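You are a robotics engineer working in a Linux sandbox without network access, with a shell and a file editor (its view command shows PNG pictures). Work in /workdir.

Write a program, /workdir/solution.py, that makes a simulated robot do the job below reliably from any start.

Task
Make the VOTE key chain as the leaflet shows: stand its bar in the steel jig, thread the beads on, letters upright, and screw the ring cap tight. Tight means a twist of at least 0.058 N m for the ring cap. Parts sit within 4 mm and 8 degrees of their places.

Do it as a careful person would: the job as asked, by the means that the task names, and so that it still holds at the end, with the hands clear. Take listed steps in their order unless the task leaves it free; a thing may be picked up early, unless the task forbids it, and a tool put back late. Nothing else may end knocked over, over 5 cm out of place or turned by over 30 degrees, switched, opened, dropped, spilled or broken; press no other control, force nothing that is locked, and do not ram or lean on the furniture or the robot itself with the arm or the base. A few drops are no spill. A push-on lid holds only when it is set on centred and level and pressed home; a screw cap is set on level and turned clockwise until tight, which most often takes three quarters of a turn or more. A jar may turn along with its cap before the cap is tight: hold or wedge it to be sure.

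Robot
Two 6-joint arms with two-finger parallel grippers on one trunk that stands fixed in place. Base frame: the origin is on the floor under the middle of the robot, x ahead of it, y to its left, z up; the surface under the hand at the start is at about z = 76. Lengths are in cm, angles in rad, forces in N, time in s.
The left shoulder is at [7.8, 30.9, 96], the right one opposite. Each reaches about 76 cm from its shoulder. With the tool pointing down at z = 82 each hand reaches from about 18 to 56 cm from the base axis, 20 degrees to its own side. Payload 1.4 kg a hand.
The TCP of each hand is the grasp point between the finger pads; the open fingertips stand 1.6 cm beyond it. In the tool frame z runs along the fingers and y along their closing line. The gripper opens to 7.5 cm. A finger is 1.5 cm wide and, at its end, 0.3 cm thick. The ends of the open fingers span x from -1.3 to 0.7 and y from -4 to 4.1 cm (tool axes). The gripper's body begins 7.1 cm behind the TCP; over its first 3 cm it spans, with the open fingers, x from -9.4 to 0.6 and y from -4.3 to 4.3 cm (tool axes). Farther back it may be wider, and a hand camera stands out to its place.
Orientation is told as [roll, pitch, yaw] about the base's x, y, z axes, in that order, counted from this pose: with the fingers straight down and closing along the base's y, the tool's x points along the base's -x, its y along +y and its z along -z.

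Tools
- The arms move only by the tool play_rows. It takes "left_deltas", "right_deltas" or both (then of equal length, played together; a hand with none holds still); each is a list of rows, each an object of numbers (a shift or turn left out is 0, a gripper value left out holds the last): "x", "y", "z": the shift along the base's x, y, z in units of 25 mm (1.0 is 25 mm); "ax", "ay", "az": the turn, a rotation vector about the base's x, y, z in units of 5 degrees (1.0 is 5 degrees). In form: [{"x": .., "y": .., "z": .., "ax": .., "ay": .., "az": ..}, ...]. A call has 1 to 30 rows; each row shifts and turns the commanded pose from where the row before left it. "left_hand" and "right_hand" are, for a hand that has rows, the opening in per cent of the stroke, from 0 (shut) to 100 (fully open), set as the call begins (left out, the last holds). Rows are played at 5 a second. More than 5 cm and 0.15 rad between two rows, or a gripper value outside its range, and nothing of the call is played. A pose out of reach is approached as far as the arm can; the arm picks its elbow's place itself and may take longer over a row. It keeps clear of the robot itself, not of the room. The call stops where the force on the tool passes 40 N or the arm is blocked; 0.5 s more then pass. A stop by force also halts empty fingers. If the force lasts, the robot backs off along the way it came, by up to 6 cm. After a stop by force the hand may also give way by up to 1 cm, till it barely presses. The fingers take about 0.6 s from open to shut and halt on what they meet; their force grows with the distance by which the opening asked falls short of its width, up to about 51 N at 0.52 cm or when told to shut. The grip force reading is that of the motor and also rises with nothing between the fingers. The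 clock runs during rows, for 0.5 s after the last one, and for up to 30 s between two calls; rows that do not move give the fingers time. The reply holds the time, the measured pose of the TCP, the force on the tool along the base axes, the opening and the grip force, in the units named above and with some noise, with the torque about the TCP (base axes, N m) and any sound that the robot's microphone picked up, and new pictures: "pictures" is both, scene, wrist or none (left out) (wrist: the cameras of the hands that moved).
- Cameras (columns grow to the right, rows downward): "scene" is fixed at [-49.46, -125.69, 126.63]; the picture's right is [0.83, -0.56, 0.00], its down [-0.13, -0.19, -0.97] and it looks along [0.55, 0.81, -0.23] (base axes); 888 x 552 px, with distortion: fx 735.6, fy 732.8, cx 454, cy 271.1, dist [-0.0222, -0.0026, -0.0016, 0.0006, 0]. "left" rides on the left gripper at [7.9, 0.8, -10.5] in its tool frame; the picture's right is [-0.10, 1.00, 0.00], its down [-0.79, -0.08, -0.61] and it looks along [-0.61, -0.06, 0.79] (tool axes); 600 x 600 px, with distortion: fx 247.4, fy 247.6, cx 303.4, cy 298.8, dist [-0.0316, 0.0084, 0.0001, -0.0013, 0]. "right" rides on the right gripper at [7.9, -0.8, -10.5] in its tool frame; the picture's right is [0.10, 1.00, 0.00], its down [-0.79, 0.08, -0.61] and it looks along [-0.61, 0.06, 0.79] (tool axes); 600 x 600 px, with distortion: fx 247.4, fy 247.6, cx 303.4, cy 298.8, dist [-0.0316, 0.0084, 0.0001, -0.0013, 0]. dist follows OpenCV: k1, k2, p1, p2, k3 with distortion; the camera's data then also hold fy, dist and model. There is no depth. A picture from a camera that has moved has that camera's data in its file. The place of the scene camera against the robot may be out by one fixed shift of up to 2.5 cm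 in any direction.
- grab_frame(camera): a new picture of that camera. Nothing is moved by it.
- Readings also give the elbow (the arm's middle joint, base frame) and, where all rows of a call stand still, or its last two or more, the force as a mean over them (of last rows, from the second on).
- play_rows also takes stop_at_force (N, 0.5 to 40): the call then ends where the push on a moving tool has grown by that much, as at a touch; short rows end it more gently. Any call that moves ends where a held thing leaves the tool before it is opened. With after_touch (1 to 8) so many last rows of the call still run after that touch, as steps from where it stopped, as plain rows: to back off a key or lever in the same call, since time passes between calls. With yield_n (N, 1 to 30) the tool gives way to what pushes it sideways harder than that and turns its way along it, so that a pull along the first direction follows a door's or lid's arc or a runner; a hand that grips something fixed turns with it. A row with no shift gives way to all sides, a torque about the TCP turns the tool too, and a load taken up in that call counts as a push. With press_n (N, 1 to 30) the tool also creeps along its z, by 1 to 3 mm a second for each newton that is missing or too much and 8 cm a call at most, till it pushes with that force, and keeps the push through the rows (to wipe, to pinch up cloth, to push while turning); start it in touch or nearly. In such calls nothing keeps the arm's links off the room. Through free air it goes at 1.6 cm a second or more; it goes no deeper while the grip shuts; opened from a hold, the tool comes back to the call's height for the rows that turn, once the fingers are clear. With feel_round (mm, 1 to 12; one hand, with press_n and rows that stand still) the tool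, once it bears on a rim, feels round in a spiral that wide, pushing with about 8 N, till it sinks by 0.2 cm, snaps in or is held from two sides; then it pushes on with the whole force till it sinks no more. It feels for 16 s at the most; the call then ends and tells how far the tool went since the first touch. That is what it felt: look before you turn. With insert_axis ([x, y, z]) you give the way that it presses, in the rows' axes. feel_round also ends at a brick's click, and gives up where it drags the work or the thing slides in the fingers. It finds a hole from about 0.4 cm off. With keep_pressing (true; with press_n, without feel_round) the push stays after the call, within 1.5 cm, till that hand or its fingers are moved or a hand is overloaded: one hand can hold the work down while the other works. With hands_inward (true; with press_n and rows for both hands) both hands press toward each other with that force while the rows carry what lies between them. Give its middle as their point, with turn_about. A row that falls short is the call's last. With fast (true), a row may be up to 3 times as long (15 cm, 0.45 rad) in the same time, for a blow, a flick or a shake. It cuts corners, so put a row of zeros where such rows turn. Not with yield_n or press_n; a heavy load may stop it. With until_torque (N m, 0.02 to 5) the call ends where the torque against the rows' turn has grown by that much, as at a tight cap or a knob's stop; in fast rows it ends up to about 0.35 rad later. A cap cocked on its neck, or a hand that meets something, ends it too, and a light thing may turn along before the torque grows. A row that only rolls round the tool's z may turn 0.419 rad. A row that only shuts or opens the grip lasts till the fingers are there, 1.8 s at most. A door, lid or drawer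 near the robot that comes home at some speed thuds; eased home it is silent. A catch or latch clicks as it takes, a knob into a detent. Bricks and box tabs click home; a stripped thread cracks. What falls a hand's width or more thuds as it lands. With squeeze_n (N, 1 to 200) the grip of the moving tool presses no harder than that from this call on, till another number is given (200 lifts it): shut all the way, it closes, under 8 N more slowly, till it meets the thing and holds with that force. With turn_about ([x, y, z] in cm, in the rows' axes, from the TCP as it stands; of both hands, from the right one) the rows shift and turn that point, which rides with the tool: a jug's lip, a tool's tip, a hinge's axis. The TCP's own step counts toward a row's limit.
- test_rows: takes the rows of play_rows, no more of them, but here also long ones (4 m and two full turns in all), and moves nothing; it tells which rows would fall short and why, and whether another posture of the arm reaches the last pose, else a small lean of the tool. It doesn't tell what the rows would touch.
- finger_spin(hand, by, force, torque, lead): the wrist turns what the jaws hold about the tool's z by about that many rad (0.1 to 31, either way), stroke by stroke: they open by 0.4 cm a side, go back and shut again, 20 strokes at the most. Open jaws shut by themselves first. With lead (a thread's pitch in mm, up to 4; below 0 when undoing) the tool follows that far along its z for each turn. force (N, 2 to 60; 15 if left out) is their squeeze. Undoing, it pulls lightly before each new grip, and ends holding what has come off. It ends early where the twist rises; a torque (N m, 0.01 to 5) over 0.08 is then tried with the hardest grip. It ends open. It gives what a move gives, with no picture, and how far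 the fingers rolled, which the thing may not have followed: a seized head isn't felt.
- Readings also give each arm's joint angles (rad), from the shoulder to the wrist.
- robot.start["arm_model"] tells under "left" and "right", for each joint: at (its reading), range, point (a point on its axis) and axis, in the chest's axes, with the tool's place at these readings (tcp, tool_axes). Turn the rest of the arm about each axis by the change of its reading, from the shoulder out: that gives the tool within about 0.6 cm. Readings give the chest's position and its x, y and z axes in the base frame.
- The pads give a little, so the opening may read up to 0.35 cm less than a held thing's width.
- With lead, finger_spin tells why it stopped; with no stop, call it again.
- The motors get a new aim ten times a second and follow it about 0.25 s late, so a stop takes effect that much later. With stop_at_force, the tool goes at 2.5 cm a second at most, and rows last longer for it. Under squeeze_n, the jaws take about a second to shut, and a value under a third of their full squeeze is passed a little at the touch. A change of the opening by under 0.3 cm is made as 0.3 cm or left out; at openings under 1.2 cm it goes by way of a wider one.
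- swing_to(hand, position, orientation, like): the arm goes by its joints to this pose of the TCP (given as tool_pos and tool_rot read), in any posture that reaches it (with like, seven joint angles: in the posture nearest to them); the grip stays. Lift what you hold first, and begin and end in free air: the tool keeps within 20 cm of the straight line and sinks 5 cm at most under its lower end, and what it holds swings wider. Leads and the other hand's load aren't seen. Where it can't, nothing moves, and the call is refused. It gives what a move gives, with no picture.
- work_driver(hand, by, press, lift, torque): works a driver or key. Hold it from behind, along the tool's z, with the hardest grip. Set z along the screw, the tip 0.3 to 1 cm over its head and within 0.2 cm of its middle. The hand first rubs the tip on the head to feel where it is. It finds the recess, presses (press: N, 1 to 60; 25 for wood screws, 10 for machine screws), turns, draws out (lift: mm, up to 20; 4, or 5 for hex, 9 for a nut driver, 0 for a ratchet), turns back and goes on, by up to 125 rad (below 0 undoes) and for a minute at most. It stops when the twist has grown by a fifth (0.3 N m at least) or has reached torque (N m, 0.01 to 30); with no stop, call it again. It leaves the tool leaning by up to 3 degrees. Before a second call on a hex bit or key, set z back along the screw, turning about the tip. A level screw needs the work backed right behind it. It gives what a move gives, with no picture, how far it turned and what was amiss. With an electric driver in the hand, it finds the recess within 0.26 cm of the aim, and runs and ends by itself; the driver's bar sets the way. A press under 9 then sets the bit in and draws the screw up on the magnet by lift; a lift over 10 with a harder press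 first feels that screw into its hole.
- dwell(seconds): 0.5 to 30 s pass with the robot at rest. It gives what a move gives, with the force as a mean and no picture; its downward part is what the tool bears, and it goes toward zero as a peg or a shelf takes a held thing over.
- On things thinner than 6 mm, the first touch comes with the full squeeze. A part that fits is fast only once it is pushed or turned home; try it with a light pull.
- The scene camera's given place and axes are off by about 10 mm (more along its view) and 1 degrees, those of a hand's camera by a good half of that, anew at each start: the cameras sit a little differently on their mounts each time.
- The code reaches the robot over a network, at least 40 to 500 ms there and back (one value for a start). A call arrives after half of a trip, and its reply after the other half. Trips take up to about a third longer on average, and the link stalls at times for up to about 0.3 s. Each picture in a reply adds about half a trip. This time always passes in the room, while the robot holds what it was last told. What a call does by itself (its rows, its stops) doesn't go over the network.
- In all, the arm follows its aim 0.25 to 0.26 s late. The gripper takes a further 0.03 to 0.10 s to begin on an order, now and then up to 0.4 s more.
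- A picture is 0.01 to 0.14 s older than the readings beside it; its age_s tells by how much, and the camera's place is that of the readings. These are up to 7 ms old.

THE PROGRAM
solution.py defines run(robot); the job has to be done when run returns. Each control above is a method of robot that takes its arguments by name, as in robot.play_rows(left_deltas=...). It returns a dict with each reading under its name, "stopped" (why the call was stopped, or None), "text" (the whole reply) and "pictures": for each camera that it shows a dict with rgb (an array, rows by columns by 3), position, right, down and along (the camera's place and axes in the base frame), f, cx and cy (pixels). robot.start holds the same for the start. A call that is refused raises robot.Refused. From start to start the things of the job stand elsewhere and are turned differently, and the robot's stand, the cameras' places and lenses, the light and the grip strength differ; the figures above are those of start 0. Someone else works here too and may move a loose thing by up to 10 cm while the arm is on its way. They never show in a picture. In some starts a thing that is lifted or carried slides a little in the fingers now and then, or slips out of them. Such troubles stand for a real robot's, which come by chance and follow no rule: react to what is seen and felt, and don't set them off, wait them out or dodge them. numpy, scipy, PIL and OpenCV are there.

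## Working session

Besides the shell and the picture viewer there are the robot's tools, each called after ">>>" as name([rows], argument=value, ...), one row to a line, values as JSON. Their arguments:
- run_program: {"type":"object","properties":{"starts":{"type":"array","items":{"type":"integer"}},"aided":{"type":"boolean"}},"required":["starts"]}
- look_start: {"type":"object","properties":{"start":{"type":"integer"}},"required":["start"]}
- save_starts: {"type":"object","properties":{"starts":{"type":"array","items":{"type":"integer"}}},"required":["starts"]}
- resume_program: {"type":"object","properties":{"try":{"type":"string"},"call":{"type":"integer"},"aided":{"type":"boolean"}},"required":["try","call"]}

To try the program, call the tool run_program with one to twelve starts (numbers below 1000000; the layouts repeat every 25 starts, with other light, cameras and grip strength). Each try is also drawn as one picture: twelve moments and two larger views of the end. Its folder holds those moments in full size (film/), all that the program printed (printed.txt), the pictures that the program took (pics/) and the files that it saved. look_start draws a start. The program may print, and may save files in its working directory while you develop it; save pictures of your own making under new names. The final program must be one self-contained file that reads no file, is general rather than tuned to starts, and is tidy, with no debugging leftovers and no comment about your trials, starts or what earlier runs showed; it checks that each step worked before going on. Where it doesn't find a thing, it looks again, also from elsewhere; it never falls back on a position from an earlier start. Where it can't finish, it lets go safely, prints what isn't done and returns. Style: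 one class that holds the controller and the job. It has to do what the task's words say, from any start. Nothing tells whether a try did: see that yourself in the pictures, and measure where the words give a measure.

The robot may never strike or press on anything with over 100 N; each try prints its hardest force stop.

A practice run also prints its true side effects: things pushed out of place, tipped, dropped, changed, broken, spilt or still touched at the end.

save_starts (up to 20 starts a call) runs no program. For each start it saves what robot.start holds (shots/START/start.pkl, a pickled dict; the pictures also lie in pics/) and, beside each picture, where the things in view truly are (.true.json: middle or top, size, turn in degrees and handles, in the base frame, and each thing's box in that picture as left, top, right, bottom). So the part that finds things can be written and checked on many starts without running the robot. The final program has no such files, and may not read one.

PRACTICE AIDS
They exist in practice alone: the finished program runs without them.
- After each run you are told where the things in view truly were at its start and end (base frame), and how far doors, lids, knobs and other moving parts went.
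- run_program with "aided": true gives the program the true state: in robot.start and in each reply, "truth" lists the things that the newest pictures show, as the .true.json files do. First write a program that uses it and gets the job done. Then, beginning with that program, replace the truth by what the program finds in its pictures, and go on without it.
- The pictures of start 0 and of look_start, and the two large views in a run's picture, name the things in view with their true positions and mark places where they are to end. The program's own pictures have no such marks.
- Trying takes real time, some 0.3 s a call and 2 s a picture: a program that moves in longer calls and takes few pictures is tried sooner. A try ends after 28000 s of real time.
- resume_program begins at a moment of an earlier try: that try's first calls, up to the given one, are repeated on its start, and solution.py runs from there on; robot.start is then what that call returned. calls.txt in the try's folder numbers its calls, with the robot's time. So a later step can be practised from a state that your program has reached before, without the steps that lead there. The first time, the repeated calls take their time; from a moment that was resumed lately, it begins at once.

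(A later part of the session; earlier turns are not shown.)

```bash
cd /workdir; ls -la dev; wc -l dev/p*.py
```

```text
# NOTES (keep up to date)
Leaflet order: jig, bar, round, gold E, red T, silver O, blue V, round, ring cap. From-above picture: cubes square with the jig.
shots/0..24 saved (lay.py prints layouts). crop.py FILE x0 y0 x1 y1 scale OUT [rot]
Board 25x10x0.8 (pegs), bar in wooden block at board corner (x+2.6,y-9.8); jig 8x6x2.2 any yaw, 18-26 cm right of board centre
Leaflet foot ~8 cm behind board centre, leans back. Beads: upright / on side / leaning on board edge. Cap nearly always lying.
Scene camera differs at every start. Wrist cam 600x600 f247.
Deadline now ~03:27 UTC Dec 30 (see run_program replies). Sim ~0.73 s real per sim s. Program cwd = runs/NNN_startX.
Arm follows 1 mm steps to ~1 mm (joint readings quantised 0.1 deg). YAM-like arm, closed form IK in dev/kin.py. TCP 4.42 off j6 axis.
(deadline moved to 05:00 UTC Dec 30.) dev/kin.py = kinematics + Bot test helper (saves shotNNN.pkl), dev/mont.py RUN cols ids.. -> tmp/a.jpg
Reported wrist-cam poses are ~0.5-1 cm / 2-4 deg off. Truth 'box' is not usable for PnP. Wrist pics: gripper fills lower half (view rotated 180).
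Leaflet leans back; beads/cap can be close to it -> pitch tool forward (fingers' straight side faces camera, tool +x).
total 212
drwxr-xr-x 3 agent agent  4096 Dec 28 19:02 .
drwxr-xr-x 8 agent agent  4096 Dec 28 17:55 ..
drwxr-xr-x 2 agent agent  4096 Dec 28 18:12 __pycache__
-rw-r--r-- 1 agent agent  2931 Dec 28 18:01 ba.py
-rw-r--r-- 1 agent agent   124 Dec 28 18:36 build.sh
-rw-r--r-- 1 agent agent  1529 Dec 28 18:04 cal.py
-rw-r--r-- 1 agent agent  2652 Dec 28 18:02 errfit.py
-rw-r--r-- 1 agent agent  1111 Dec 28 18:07 fing.py
-rw-r--r-- 1 agent agent  3396 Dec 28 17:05 kin.py
-rw-r--r-- 1 agent agent 70976 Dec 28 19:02 main.py
-rw-r--r-- 1 agent agent   719 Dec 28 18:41 mklev.py
-rw-r--r-- 1 agent agent   642 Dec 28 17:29 mont.py
-rw-r--r-- 1 agent agent  1598 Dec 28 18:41 off.py
-rw-r--r-- 1 agent agent 11906 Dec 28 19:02 p1.py
-rw-r--r-- 1 agent agent 16422 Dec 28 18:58 p2.py
-rw-r--r-- 1 agent agent  9226 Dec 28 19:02 p2b.py
-rw-r--r-- 1 agent agent  5370 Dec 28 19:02 p3.py
-rw-r--r-- 1 agent agent 12293 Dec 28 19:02 p4.py
-rw-r--r-- 1 agent agent  7754 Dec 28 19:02 p5.py
-rw-r--r-- 1 agent agent  8005 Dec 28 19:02 p6.py
-rw-r--r-- 1 agent agent  1848 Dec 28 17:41 truecam.py
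-rw-r--r-- 1 agent agent  1546 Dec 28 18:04 zoom.py
  293 dev/p1.py
  319 dev/p2.py
  179 dev/p2b.py
  116 dev/p3.py
  231 dev/p4.py
  140 dev/p5.py
  150 dev/p6.py
 1428 total
```

```bash
cd /workdir; cat dev/p1.py dev/p2.py
```

```text
"""Assembles the VOTE key chain: bar into the jig, six beads on, ring cap screwed tight.

Lengths are in cm and angles in rad. A pose is a 4 x 4 matrix in the base frame.
"""
import functools
import itertools
from types import SimpleNamespace as Record

import cv2
import numpy as np
from scipy import ndimage, stats
from scipy.spatial import distance
from scipy.spatial.transform import Rotation

HANDS = ("right", "left")
OTHER = {"right": "left", "left": "right"}
SIDE = {"right": -1.0, "left": 1.0}
UP = np.array([0.0, 0.0, 1.0])
DOWN = np.diag([-1.0, 1.0, -1.0])
rad = np.radians
norm = np.linalg.norm

# The arms: link lengths, the wrist's centre in the tool frame and the joints' ranges.
UPPER_ARM, FOREARM, FOREARM_BEND, WRIST_LINK, SHOULDER_OUT = 26.4, 25.225, 0.2402, 7.4, 2.0
WRIST = np.array([-4.42, 0.0, -16.63])
JOINT_LOW = np.array([-1.7, -1.536, 0.42, -1.536, -1.536, -2.059])
JOINT_HIGH = np.array([1.7, 2.059, 3.054, 1.536, 1.536, 2.059])
# How far an arm's errors may go: six joint offsets, and its camera's turn and shift.
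ARM_ERROR = np.r_[rad([1.2, 0.7, 0.6, 2.0, 1.5, 2.5]), rad([0.5] * 3), [0.6] * 3]
ARM_NOISE = np.r_[rad([0.1] * 3), [0.06] * 3]
# A finger in the tool frame: z, its back edge's x, its front edge's x and its thickness there.
FINGER = np.array([[1.6, -0.45, 0.55, 0.3], [1.0, -0.85, 0.8, 0.4], [0.0, -1.6, 0.85, 0.55], [-1.3, -2.5, 0.95, 0.85],
                   [-4.8, -5.2, 1.25, 2.5], [-6.2, -9.4, 1.3, 2.5]])
STROKE, HOVER, SQUEEZE = 7.5, 4.5, 25.0
BEADS = ["first round", "E", "T", "O", "V", "last round"]
TABLE = 76.0
BENCH, TILE = ((28.0, -42.0), (68.0, 42.0)), 5.2
# Where the right and the left hand look from at first: x, y, z, and yaw and pitch in degrees.
SCAN = [((36, -30, 97, 0, 20), (34, 30, 97, 0, 20)), ((43, -24, 95, 60, 10), (42, 22, 95, -65, 12)),
        ((41, -32, 94, -20, 3), (41, 4, 95, -20, 25)), ((41, -16, 94, 5, 8), (40, 16, 94, -10, 5)),
        ((41, -2, 95, 20, 22), (41, 30, 94, 25, 3)), ((39, 8, 95, 70, 30), (33, 40, 95, -35, 40)),
        ((34, -20, 95, -25, 40), (38, 20, 96, 35, 35))]


# ---------------------------------------------------------------- geometry

def rot(vector):
    return cv2.Rodrigues(np.asarray(vector, float))[0]


def rotvec(R):
    return Rotation.from_matrix(R).as_rotvec()


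def rx(angle):
    return rot([angle, 0.0, 0.0])


def ry(angle):
    return rot([0.0, angle, 0.0])


def rz(angle):
    return rot([0.0, 0.0, angle])


def pose(R=None, p=(0.0, 0.0, 0.0)):
    T = np.eye(4)
    if R is not None:
        T[:3, :3] = R
    T[:3, 3] = p
    return T


def inv(T):
    return pose(T[:3, :3].T, -T[:3, :3].T @ T[:3, 3])


def apply(T, points):
    return np.asarray(points, float) @ T[:3, :3].T + T[:3, 3]


def unit(v):
    return v / (norm(v, axis=-1, keepdims=True) + 1e-12)


def shifted(T, by):
    return pose(T[:3, :3], T[:3, 3] + by)


def nudged(T, step):
    """T turned about its own origin by step[:3] and shifted by step[3:]."""
    return pose(rot(step[:3]) @ T[:3, :3], T[:3, 3] + step[3:])


def between(A, B):
    """The step that nudges A onto B."""
    return np.r_[rotvec(B[:3, :3] @ A[:3, :3].T), B[:3, 3] - A[:3, 3]]


def aim(yaw, pitch):
    """The tool's axes, leaning by pitch from straight down with its fingers toward yaw."""
    return rz(yaw) @ ry(-pitch) @ DOWN


def wrap(angle, period=2 * np.pi):
    return (angle + period / 2) % period - period / 2


def heading(v):
    return np.arctan2(v[1], v[0])


def angle_between(a, b):
    return np.arccos(np.clip(unit(a) @ unit(b), -1.0, 1.0))


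def turn_onto(a, b):
    """The smallest rotation that takes direction a to direction b."""
    return rot(unit(np.cross(a, b)) * angle_between(a, b))


# ---------------------------------------------------------------- the arms

def shoulder(hand):
    return np.array([6.0, 30.0 * SIDE[hand], 96.0])


def joints_for(T, hand):
    """The joint angles that put the tool at T, or None beyond the arm's length."""
    wrist = apply(T, WRIST) - shoulder(hand)
    swing = heading(wrist)
    M = rz(-swing) @ T[:3, :3] @ DOWN
    slope = np.pi + np.arctan2(M[0, 2], M[2, 2])
    out = np.hypot(wrist[0], wrist[1]) - SHOULDER_OUT - WRIST_LINK * np.sin(slope)
    up = wrist[2] - WRIST_LINK * np.cos(slope)
    cosine = (out ** 2 + up ** 2 - UPPER_ARM ** 2 - FOREARM ** 2) / (2 * UPPER_ARM * FOREARM)
    if abs(cosine) > 1:
        return None
    bend = np.arccos(cosine)
    lift = np.arctan2(out, up) - np.arctan2(FOREARM * np.sin(bend), UPPER_ARM + FOREARM * cosine)
    elbow = bend + FOREARM_BEND
    return np.array([swing, lift, elbow, slope - lift - elbow,
                     np.arcsin(np.clip(-M[1, 2], -1, 1)), -np.arctan2(M[1, 0], M[1, 1])])


def arm_chain(q, hand):
    """The shoulder, elbow, forearm's end and wrist centre, and the tool's pose, at these joint angles."""
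    Z = rz(q[0])
    slopes = np.array([np.pi / 2, q[1], q[1] + q[2] - FOREARM_BEND, q[1] + q[2] + q[3]])
    lengths = np.array([SHOULDER_OUT, UPPER_ARM, FOREARM, WRIST_LINK])
    links = np.c_[lengths * np.sin(slopes), np.zeros(4), lengths * np.cos(slopes)]
    points = shoulder(hand) + np.cumsum(links, axis=0) @ Z.T
    R = Z @ ry(slopes[3] - np.pi) @ rx(q[4]) @ rz(-q[5]) @ DOWN
    return points, pose(R, points[3] - R @ WRIST)


def joint_margin(T, hand):
    """How far the nearest joint is from its end with the tool at T; negative out of reach."""
    q = joints_for(T, hand)
    return -1.0 if q is None else min((q - JOINT_LOW).min(), (JOINT_HIGH - q).min())


def joint_error(q, hand, error):
    """What the joints truly stand beyond their readings: their offsets, and their sag under the arm's weight."""
    (root, elbow, forearm, wrist), T = arm_chain(q, hand)
    palm, slope = apply(T, [-4.4, 0.0, -11.0]), q[1] + q[2] + q[3]
    out, side = np.array([np.cos(q[0]), np.sin(q[0]), 0.0]), np.array([-np.sin(q[0]), np.cos(q[0]), 0.0])
    shoulder_sag = 0.0033 * (elbow - root) + 0.0015 * (forearm - root) + 0.0022 * (wrist - root) + 0.0026 * (palm - root)
    pitch_sag = 0.028 * (palm - forearm) + 0.024 * (wrist - forearm)
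    side_sag = 0.056 * (palm - wrist) @ side * np.cos(slope)
    return error[:6] + rad([0.0, shoulder_sag @ out, 0.0, pitch_sag @ out, side_sag, 0.0])


def reading_pose(reply, hand):
    return pose(Rotation.from_euler("xyz", reply[hand + "_tool_rot"]).as_matrix() @ DOWN, reply[hand + "_tool_pos"])


# ---------------------------------------------------------------- cameras

def camera_pose(picture):
    u, _, v = np.linalg.svd(np.array([picture["right"], picture["down"], picture["along"]], float).T)
    return pose(u @ v, picture["position"])


def lens_of(picture):
    K = np.array([[picture["f"], 0, picture["cx"]], [0, picture.get("fy", picture["f"]), picture["cy"]], [0, 0, 1.0]])
    return K, np.array(picture.get("dist", np.zeros(5)), float)


def to_pixels(view, local):
    """Pixels of points given in the camera's frame; points behind it land far outside the picture."""
    K, (k1, k2, p1, p2, _) = view.lens
    depth = np.maximum(local[..., 2], 1e-3)
    x, y = np.clip(local[..., 0] / depth, -3, 3), np.clip(local[..., 1] / depth, -3, 3)
    r2 = x * x + y * y
    radial = 1 + r2 * (k1 + k2 * r2)
    u = x * radial + 2 * p1 * x * y + p2 * (r2 + 2 * x * x)
    v = y * radial + 2 * p2 * x * y + p1 * (r2 + 2 * y * y)
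    return np.stack([K[0, 0] * u + K[0, 2], K[1, 1] * v + K[1, 2]], axis=-1)


def project(view, points):
    return to_pixels(view, (np.asarray(points, float) - view.T[:3, 3]) @ view.T[:3, :3])


def rays(view, pixels):
    """Unit rays through pixels, in the camera's frame."""
    flat = cv2.undistortPoints(np.asarray(pixels, float).reshape(-1, 1, 2), *view.lens)[:, 0]
    return unit(np.c_[flat, np.ones(len(flat))])


def sample(image, pixels):
    """The image's values at any array of pixels, read between them; 0 outside."""
    flat = pixels.reshape(-1, 2).astype(np.float32)
    count = len(flat)
    flat = np.pad(flat, ((0, -count % 256), (0, 0))).reshape(-1, 256, 2)
    values = cv2.remap(image, flat, None, cv2.INTER_LINEAR)
    return values.reshape((-1,) + image.shape[2:])[:count].reshape(pixels.shape[:-1] + image.shape[2:])


def find_features(view):
    sift = cv2.SIFT_create(1300, contrastThreshold=0.015, enable_precise_upscale=True)
    grey = cv2.cvtColor(view.rgb, cv2.COLOR_RGB2GRAY)
    points, descriptors = sift.detectAndCompute(grey, cv2.erode(np.uint8(view.clear > 0.5), np.ones((19, 19))))
    if len(points) < 8:
        return None
    return rays(view, [k.pt for k in points]), np.sqrt(descriptors / descriptors.sum(1, keepdims=True))


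def match_features(a, b):
    """The rays of the features that two views share, or None where they share too few."""
    if a.features is None or b.features is None or norm(a.T[:3, 3] - b.T[:3, 3]) < 1.5:
        return None
    alike = a.features[1] @ b.features[1].T
    rows, best, back = np.arange(len(alike)), alike.argmax(1), alike.argmax(0)
    first = alike[rows, best]
    alike[rows, best] = 0
    good = (back[best] == rows) & (1 - first < 0.6 * (1 - alike.max(1)))
    return (a.features[0][good], b.features[0][best[good]]) if good.sum() >= 12 else None


def epipolar(Ta, Tb, rays_a, rays_b):
    """By how many pixels paired rays miss each other, and how nudging either camera changes that."""
    a, b, base = rays_a @ Ta[:3, :3].T, rays_b @ Tb[:3, :3].T, Tb[:3, 3] - Ta[:3, 3]
    normal, ta, bt = np.cross(a, b), np.cross(base, a), np.cross(b, base)
    scale = np.sqrt((ta ** 2).sum(1) + (bt ** 2).sum(1) + 1e-4)[:, None]
    miss = (normal @ base)[:, None] / scale
    by_shift = (normal - miss * (np.cross(a, ta) + np.cross(bt, b)) / scale) / scale
    return 250 * miss[:, 0], 250 * np.hstack([np.cross(a, bt) / scale, -by_shift, np.cross(b, ta) / scale, by_shift])


def robust_normal(miss, slope, spread):
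    """Normal equations that discount misses well over spread."""
    weight = 1 / (1 + (miss / spread) ** 2) ** 2 / (2 * spread) ** 2
    return slope.T @ (slope * weight[:, None]), slope.T @ (weight * miss)


def expected_camera(view, error):
    """Where an arm with these errors holds the camera of a view."""
    tool = arm_chain(view.q + joint_error(view.q, view.hand, error), view.hand)[1]
    return tool @ nudged(view.mount, error[6:])


def adjust(views, pairs, errors, spreads):
    """Bundle adjustment: refines the views' poses and both arms' errors, in place."""
    count, size = len(views), len(ARM_ERROR)
    start = {hand: 6 * count + size * k for k, hand in enumerate(HANDS)}
    slopes = []
    for view in views:
        expected = expected_camera(view, errors[view.hand])
        tried = [between(expected, expected_camera(view, errors[view.hand] + 1e-4 * e)) / 1e-4 for e in np.eye(size)]
        slopes.append(np.hstack([np.eye(6), -np.array(tried).T]))
    for spread in spreads:
        H, g = np.zeros((6 * count + 2 * size,) * 2), np.zeros(6 * count + 2 * size)
        for i, j, rays_i, rays_j in pairs:
            block, pull = robust_normal(*epipolar(views[i].T, views[j].T, rays_i, rays_j), spread)
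            at = np.r_[6 * i:6 * i + 6, 6 * j:6 * j + 6]
            H[np.ix_(at, at)] += block
            g[at] += pull
        for i, (view, J) in enumerate(zip(views, slopes)):
            at = np.r_[6 * i:6 * i + 6, start[view.hand]:start[view.hand] + size]
            H[np.ix_(at, at)] += J.T @ (J / ARM_NOISE[:, None] ** 2)
            g[at] += J.T @ (between(expected_camera(view, errors[view.hand]), view.T) / ARM_NOISE ** 2)
        for hand in HANDS:
            at = np.arange(start[hand], start[hand] + size)
            H[at, at] += ARM_ERROR ** -2
            g[at] += errors[hand] / ARM_ERROR ** 2
        step = -np.linalg.solve(H, g)
        for i, view in enumerate(views):
            view.T = nudged(view.T, step[6 * i:6 * i + 6])
        for hand in HANDS:
            errors[hand] = errors[hand] + step[start[hand]:start[hand] + size]

# ---------------------------------------------------------------- the parts
# A bead's frame lies in its middle with z up its hole, the bar's and the cap's under their feet with the ring in
# the xz plane, and the board's and the jig's in the middle of their tops with x along them.

CUBE, BALL, BALL_HALF, BORE, SINK = 0.825, 0.9, 0.7, 0.26, 0.05
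BOARD, JIG, SOCKET = (25.0, 10.0, 0.8), (8.0, 6.0, 2.2), 0.66
LEAFLET, LEAFLET_LEAN, BLOCK, BLOCK_AT = (42.0, 30.4), rad(18), (3.3, 3.3, 1.2), (-9.8, -2.6, 0.0)
PEGS = [(x, y, 0.0) for x in (9.8, 3.4, -3.0) for y in (-2.6, 2.6)] + [(-9.8, 2.6, 0.0)]
FOOT, BAR_LENGTH, SHAFT = (1.2, 1.2, 2.4), 12.8, 0.2
BARREL, BARREL_LENGTH, DOME, RING, RING_HEIGHT, WIRE = 0.64, 1.1, 0.92, 1.35, 2.8, 0.13
# Boxes (middle, size) that cover each kind of part.
SOLIDS = {"cube": [((0, 0, 0), (1.66, 1.66, 1.66))], "round": [((0, 0, 0), (1.6, 1.6, 1.5))],
          "jig": [((0, 0, -JIG[2] / 2), JIG)],
          "bar": [((0, 0, FOOT[2] / 2), FOOT), ((0, 0, BAR_LENGTH / 2), (0.5, 0.5, BAR_LENGTH))],
          "cap": [((0, 0, 0.7), (1.3, 1.3, 1.4)), ((0, 0, RING_HEIGHT), (3.0, 0.25, 3.0))]}
# The letters' outlines, anticlockwise, and whether they are lighter (1) or darker (-1) than their beads.
OVAL = np.array([(np.cos(a), np.sin(a)) for a in np.arange(12) * np.pi / 6])
LETTERS = {
    "T": (1, [[(-.15, -.6), (.15, -.6), (.15, .26), (.5, .26), (.5, .6), (-.5, .6), (-.5, .26), (-.15, .26)]]),
    "V": (1, [[(-.15, -.6), (.15, -.6), (.56, .6), (.26, .6), (0, -.23), (-.26, .6), (-.56, .6)]]),
    "E": (-1, [[(-.38, -.55), (.4, -.55), (.4, -.33), (-.13, -.33), (-.13, -.11), (.33, -.11), (.33, .11),
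                (-.13, .11), (-.13, .33), (.4, .33), (.4, .55), (-.38, .55)]]),
    "O": (-1, [OVAL * 0.58, OVAL[::-1] * 0.35])}


def kind_of(name):
    return "cube" if name in LETTERS else name.split()[-1]


def corners_of(name):
    signs = np.array(list(itertools.product((-0.5, 0.5), (-0.5, 0.5), np.linspace(-0.5, 0.5, 5))))
    return np.vstack([signs * size + centre for centre, size in SOLIDS[kind_of(name)]])


# A model is a function of the eye's place in the part's frame. It gives the edges seen from there, as rows of
# point, direction, weight of "lighter on its left" and weight of "an edge either way".

def edge(a, b, gap, light=0.0, plain=1.0):
    a, b = np.asarray(a, float), np.asarray(b, float)
    count = max(1, round(norm(b - a) / gap))
    along = (np.arange(count)[:, None] + 0.5) / count
    return np.hstack([a + along * (b - a), np.tile(np.r_[(b - a) / count, light, plain], (count, 1))])


def outline(points, gap, light=0.0, plain=1.0):
    return np.vstack([edge(a, b, gap, light, plain) for a, b in zip(points, np.roll(points, -1, axis=0))])


def circle(centre, axis, radius, count, light=0.0, plain=1.0):
    """A circle, anticlockwise as seen from where axis points."""
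    axis = unit(np.asarray(axis, float))
    u = unit(np.cross(axis, [0.31, 0.83, 0.47]))
    v = np.cross(axis, u)
    angles = np.arange(count)[:, None] * 2 * np.pi / count
    spokes, ways = np.cos(angles) * u + np.sin(angles) * v, np.cos(angles) * v - np.sin(angles) * u
    return np.hstack([centre + radius * spokes, ways * radius * 2 * np.pi / count, np.tile([light, plain], (count, 1))])


def box_edges(eye, centre, size, gap, rim=(0.0, 1.0), brim=(0.0, 0.4), rounding=0.0):
    """A box's edges, with one pair of weights for its outline and one for edges between two faces in view."""
    half, centre, rows = np.array(size) / 2, np.array(centre, float), []
    for k, (i, j) in enumerate(((1, 2), (2, 0), (0, 1))):
        for si, sj in itertools.product((-1, 1), repeat=2):
            seen = int(si * (eye[i] - centre[i]) > half[i]) + int(sj * (eye[j] - centre[j]) > half[j])
            if seen:
                middle, way = centre.copy(), np.eye(3)[k] * (half[k] - 2 * rounding)
                middle[[i, j]] += si * (half[i] - 0.3 * rounding), sj * (half[j] - 0.3 * rounding)
                inside = centre + (seen == 2) * half[2] * UP
                way *= 1 if np.cross(way, inside - middle) @ (eye - middle) > 0 else -1
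                weights = rim if seen == 1 else (0.0, brim[1]) if k == 2 else brim
                rows.append(edge(middle - way, middle + way, gap, *weights))
    return rows


def rod_edges(eye, low, high, radius, gap):
    """The two sides of a round rod on the z axis."""
    side = radius * unit(np.cross(UP, eye))
    return [edge(s * side + low * UP, s * side + high * UP, gap) for s in (-1, 1)]


@functools.cache
def cube_faces(letter):
    """Each face's normal and the edges of what is on it."""
    light, loops = LETTERS[letter]
    faces = [(s * UP, circle(s * (CUBE - SINK) * UP, s * UP, BORE, 10, -1.5, 0.0)) for s in (-1, 1)]
    for k in range(4):
        R = rz(k * np.pi / 2)
        strokes = [outline(np.c_[np.full(len(loop), CUBE + 0.02), loop] @ R.T, 0.2, light, 0.0) for loop in loops]
        faces.append((R[:, 0], np.vstack(strokes)))
    return faces


def blank_model(eye):
    return np.vstack(box_edges(eye, (0, 0, 0), [2 * CUBE] * 3, 0.28, rounding=0.08))


def cube_model(letter, eye):
    faces = [rows for normal, rows in cube_faces(letter) if normal @ unit(eye - CUBE * normal) > 0.2]
    return np.vstack(faces + [blank_model(eye)])


def lump_model(eye):
    return circle(np.zeros(3), eye, 0.93, 20)


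def round_model(eye):
    rim = circle(np.zeros(3), eye, BALL, 32)
    rows = [rim[np.abs(rim[:, 2]) < BALL_HALF]]
    for s in (-1, 1):
        flat = circle(s * BALL_HALF * UP, s * UP, np.sqrt(BALL ** 2 - BALL_HALF ** 2), 16)
        rows.append(flat[(flat[:, :2] @ eye[:2] + flat[:, 2] * eye[2]) * np.sign(s * eye[2]) < 0])
        if s * unit(eye)[2] > 0.25:
            rows.append(circle(s * (BALL_HALF - SINK) * UP, s * UP, BORE, 12, -2.0, 0.0))
    return np.vstack(rows)


def cap_model(eye):
    wire = circle(RING_HEIGHT * UP, (0, 1, 0), RING, 28)
    wire = wire[wire[:, 2] > RING_HEIGHT - RING + 0.1]
    rows = rod_edges(eye, 0.05, BARREL_LENGTH, BARREL, 0.25)
    for s in (-1, 1):
        side = wire.copy()
        side[:, :3] += s * WIRE * unit(np.cross(wire[:, 3:6], eye - wire[:, :3]))
        side[:, 7] = 0.7
        rows.append(side)
    rim, dome = circle(np.zeros(3), UP, BARREL - 0.02, 16), circle(DOME * UP, eye - DOME * UP, BARREL, 16)
    rows += [rim if eye[2] < 0 else rim[rim[:, :2] @ eye[:2] > 0], dome[dome[:, 2] > DOME + 0.05]]
    if unit(eye)[2] < -0.25:
        rows.append(circle(0.05 * UP, -UP, 0.22, 8, -1.0, 0.0))
    return np.vstack(rows)


def bar_model(hidden, eye, covered=FOOT[2]):
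    """The bar with its foot hidden up to that height, and its shaft up to covered."""
    rows = rod_edges(eye, covered + 0.2, BAR_LENGTH - 0.15, SHAFT, 0.4)
    tip = circle((BAR_LENGTH - SHAFT) * UP, eye - BAR_LENGTH * UP, SHAFT, 12, 0.0, 2.0)
    rows.append(tip[tip[:, 2] > BAR_LENGTH - SHAFT])
    if hidden < FOOT[2]:
        size = (FOOT[0], FOOT[1], FOOT[2] - hidden)
        rows += box_edges(eye, (0, 0, (hidden + FOOT[2]) / 2), size, 0.2, (-0.9, 0.1), (0.0, 0.1), 0.04)
    return np.vstack(rows)


def jig_model(eye, empty=True):
    rows = box_edges(eye, (0, 0, -JIG[2] / 2), JIG, 0.5, brim=(0.0, 1.0), rounding=0.12)
    rows = [part for part in rows if part[:, 2].max() > -0.2]
    square = SOCKET * np.array([(1, 1, 0), (-1, 1, 0), (-1, -1, 0), (1, -1, 0)])
    return np.vstack(rows + [outline(square, 0.25, -1.5, 0.5)] * empty)


def board_model(eye):
    return np.vstack(box_edges(eye, (0, 0, -BOARD[2] / 2), BOARD, 0.6, (-0.5, 0.5), (1.0, 0.0), 0.1))


def block_model(eye):
    return np.vstack(box_edges(eye, BLOCK_AT + BLOCK[2] / 2 * UP, BLOCK, 0.4, brim=(0.0, 1.0), rounding=0.12))


def leaflet_model(eye):
    """The sheet and its dark picture, in a frame on its foot with x toward its back."""
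    half, height = LEAFLET[0] / 2, LEAFLET[1]
    sheet = [(0, half, 0.4), (0, -half, 0.4), (0, -half, height), (0, half, height)]
    picture = [(0, -5.45, 1.7), (0, -14.55, 1.7), (0, -14.55, 8.4), (0, -5.45, 8.4)]
    return np.vstack([outline(sheet, 1.5, 0.0, 0.3), outline(picture, 0.6, -1.0, 0.0)])


def model_of(name):
    if name in LETTERS:
        return functools.partial(cube_model, name)
    return {"round": round_model, "cap": cap_model, "jig": jig_model, "bar": functools.partial(bar_model, 0.0)}[kind_of(name)]


# ---------------------------------------------------------------- fitting models to pictures

LOOSE, SLIDING = (0.5, 0.5, 0.5, 0.8, 0.8, 0.8), (0.0, 0.0, 0.3, 0.8, 0.8, 0.0)


def close_up(view, centre, reach, blur, masked=True):
    """A view's surroundings of centre, squarely seen, as a field of edge directions blurred by blur."""
    eye = view.T[:3, 3]
    far = norm(centre - eye)
    pixel = far / view.lens[0][0, 0]
    step = max(blur / 1.5, pixel / 1.6)
    z = unit(centre - eye)
    x = unit(np.cross(view.T[:3, 1], z))
    y = np.cross(z, x)
    grid = np.arange(-int(reach / step), int(reach / step) + 1) * step
    pixels = project(view, centre + grid[None, :, None] * x + grid[:, None, None] * y).astype(np.float32)
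    source = view.rgb if step < 1.2 * pixel else cv2.GaussianBlur(view.rgb, (0, 0), 0.5 * step / pixel)
    image = cv2.remap(source, pixels, None, cv2.INTER_CUBIC).astype(np.float32)
    clear = cv2.remap(view.clear if masked else np.ones_like(view.clear), pixels, None, cv2.INTER_NEAREST)
    clear = cv2.erode(clear, np.ones((3, 3), np.uint8))
    if clear.mean() < 0.15:
        return None
    soft = max(0.45 * blur, 0.45 * pixel)
    image /= image[clear > 0].mean() + 10
    spread = np.hypot(soft, pixel) / step
    image = cv2.GaussianBlur(image, (0, 0), soft / step) - cv2.GaussianBlur(image, (0, 0), 2.3 * spread)
    gx, gy = (cv2.Sobel(image, cv2.CV_32F, *order, scale=0.31 * spread) for order in ((1, 0), (0, 1)))
    xx, yy, xy = (cv2.transform(a * b, np.full((1, 3), 1 / 3)) for a, b in ((gx, gx), (gy, gy), (gx, gy)))
    strength = np.sqrt(xx + yy) + 1e-6
    lx, ly = (cv2.transform(g, np.array([[0.3, 0.5, 0.2]])) for g in (gx, gy))
    plain, signed = clear / (strength * (strength + 0.12)), clear / (np.hypot(lx, ly) + 0.2)
    field = cv2.merge([(xx - yy) * plain, 2 * xy * plain, lx * signed, ly * signed])
    if blur > pixel:
        field = cv2.GaussianBlur(field, (0, 0), 0.6 * blur / step)
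    return Record(field=field, clear=clear, eye=eye, axes=np.array([x, y, z]), focal=far / step,
                  middle=(len(grid) - 1) / 2, weight=1 / (far + 5))


def agreement(model, patches, T, Rs, ps):
    """How well the model agrees with the close-ups, from about -1 to 1, at each of many poses near T."""
    total, mass = np.zeros(len(ps)), 1e-9
    for patch in patches:
        rows = model(apply(inv(T), patch.eye))
        local = (apply(T, rows[:, :3]) - patch.eye) @ patch.axes.T
        way = rows[:, 3:6] @ (patch.axes @ T[:3, :3]).T
        flat = way[:, :2] - way[:, 2:] * local[:, :2] / local[:, 2:]
        length = norm(flat, axis=1) + 1e-9
        nx, ny = flat[:, 1] / length, -flat[:, 0] / length
        mix = np.c_[rows[:, 7] * (nx * nx - ny * ny), rows[:, 7] * 2 * nx * ny, rows[:, 6] * nx, rows[:, 6] * ny]
        spots = np.float32(rows[:, :3]) @ np.float32(patch.axes @ Rs).transpose(0, 2, 1)
        spots += np.float32((ps - patch.eye) @ patch.axes.T)[:, None]
        pixels = spots[..., :2] * (np.float32(patch.focal) / spots[..., 2:]) + np.float32(patch.middle)
        values = cv2.remap(patch.field, pixels, None, cv2.INTER_LINEAR)
        total += patch.weight * (values.reshape(len(ps), -1) @ np.float32(mix * length[:, None]).ravel())
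        seen = sample(patch.clear, local[:, :2] * patch.focal / local[:, 2:] + patch.middle)
        mass += patch.weight * (length * (np.abs(rows[:, 6]) + rows[:, 7])) @ (0.15 + 0.85 * seen)
    return total / mass


def close_ups(views, centre, reach, blur, masked=True):
    return [patch for view in views if (patch := close_up(view, centre, reach, blur, masked))]


def fit(model, views, T, sway=LOOSE, axes=np.eye(3), blurs=(0.2, 0.1, 0.05), pivot=None, masked=True):
    """The model's pose near T and its agreement there.

    sway tells how far the pose may well be from T: turns about these axes through the pivot, and shifts along them.
    """
    points = model(apply(inv(T), views[0].T[:3, 3]))[:, :3]
    middle = (points.min(0) + points.max(0)) / 2
    pivot = middle if pivot is None else np.asarray(pivot, float)
    size, basis = norm(points - middle, axis=1).max(), np.kron(np.eye(2), axes) * sway
    random, mean, weights = np.random.default_rng(0), np.zeros(6), np.log(16.5 / np.arange(1, 17))
    weights /= weights.sum()

    def poses(tries):
        steps = np.atleast_2d(tries) @ basis.T
        Rs = Rotation.from_rotvec(steps[:, :3]).as_matrix() @ T[:3, :3]
        return Rs, apply(T, pivot) + steps[:, 3:] - Rs @ pivot

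    found, patches = T, []
    for blur in blurs:
        patches = close_ups(views, apply(found, middle), 1.15 * size + 4 * blur + 0.3, blur, masked)
        cover = np.diag(np.minimum(1.0, np.repeat([0.9 * blur / size, 0.8 * blur], 3) / (np.array(sway) + 1e-9)) ** 2)
        for _ in range(9 if blur == blurs[-1] else 6):
            steps = random.standard_normal((32, 6)) @ np.linalg.cholesky(cover + 1e-10 * np.eye(6)).T
            steps = np.vstack([steps, -steps])
            doubt = 0.012 * np.log1p(((mean + steps) ** 2).sum(1) / 3)
            best = steps[np.argsort(doubt - agreement(model, patches, found, *poses(mean + steps)))[:len(weights)]]
            mean, cover = mean + weights @ best, 0.35 * cover + 0.65 * (best.T * weights) @ best
            found = pose(*(part[0] for part in poses(mean)))
    return found, agreement(model, patches, found, *poses(mean))[0]


def best_of(model, views, centre, turns, shifts, blur, keep, pivot=(0, 0, 0), reach=3.0):
    """The few best poses that have one of these rotations and the pivot at one of these shifts from centre."""
    patches, found = close_ups(views, centre, reach, blur), []
    for R in turns:
        T = pose(R, centre - R @ pivot)
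        scores = agreement(model, patches, T, np.broadcast_to(R, (len(shifts), 3, 3)), T[:3, 3] + shifts)
        found.append((scores.max(), shifted(T, shifts[scores.argmax()])))
    return [T for _, T in sorted(found, key=lambda pair: -pair[0])[:keep]]


def grid_of(reach, step, heights=(0.0,)):
    line = np.arange(-reach, reach + 1e-6, step)
    return np.array(list(itertools.product(line, line, heights)))


def views_of(views, centre, count, reach=1.0):
    """The nearest views that show centre unhidden, from sides as different as there are."""
    ring = centre + reach * np.vstack([np.zeros(3), np.eye(3)[:2], -np.eye(3)[:2]])
    options = [view for view in views if sample(view.clear, project(view, ring)).mean() > 0.7]
    chosen = []
    while options and len(chosen) < count:
        def cost(view):
            sight = view.T[:3, 3] - centre
            apart = min([angle_between(sight, other.T[:3, 3] - centre) for other in chosen] + [0.5])
            return np.log(norm(sight)) - apart + 2 * max(0.0, 0.45 - unit(sight)[2])
        chosen.append(options.pop(int(np.argmin([cost(view) for view in options]))))
    return chosen


def plan_view(views, low, high, height, step, share=0.5):
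    """The plane at this height from above (rows along x), white balanced, and the place of each of its pixels."""
    xs, ys = np.arange(low[0], high[0], step), np.arange(low[1], high[1], step)
    places = np.stack(np.broadcast_arrays(xs[:, None], ys[None, :], height), axis=-1)
    layers, merits = [], []
    for view in views:
        pixels = project(view, places).astype(np.float32)
        sight = view.T[:3, 3] - places
        far = norm(sight, axis=-1)
        merit = cv2.remap(view.clear, pixels, None, cv2.INTER_NEAREST) * (sight[..., 2] / far) ** 3 / far ** 2
        layers.append(cv2.remap(view.rgb, pixels, None, cv2.INTER_LINEAR) / white_of(view))
        merits.append(np.float32(merit))
    merits = np.array(merits)
    merits = np.where(merits >= share * merits.max(0), merits, 0) + 1e-12
    return sum(layer * merit[..., None] for layer, merit in zip(layers, merits)) / merits.sum(0)[..., None], places


def white_of(view):
    """The colour that the bench and the leaflet have in a view."""
    colours = view.rgb[::6, ::6][view.clear[::6, ::6] > 0].astype(np.float32)
    light = colours.min(1)
    return np.median(colours[light >= np.percentile(light, 70)], axis=0)
```

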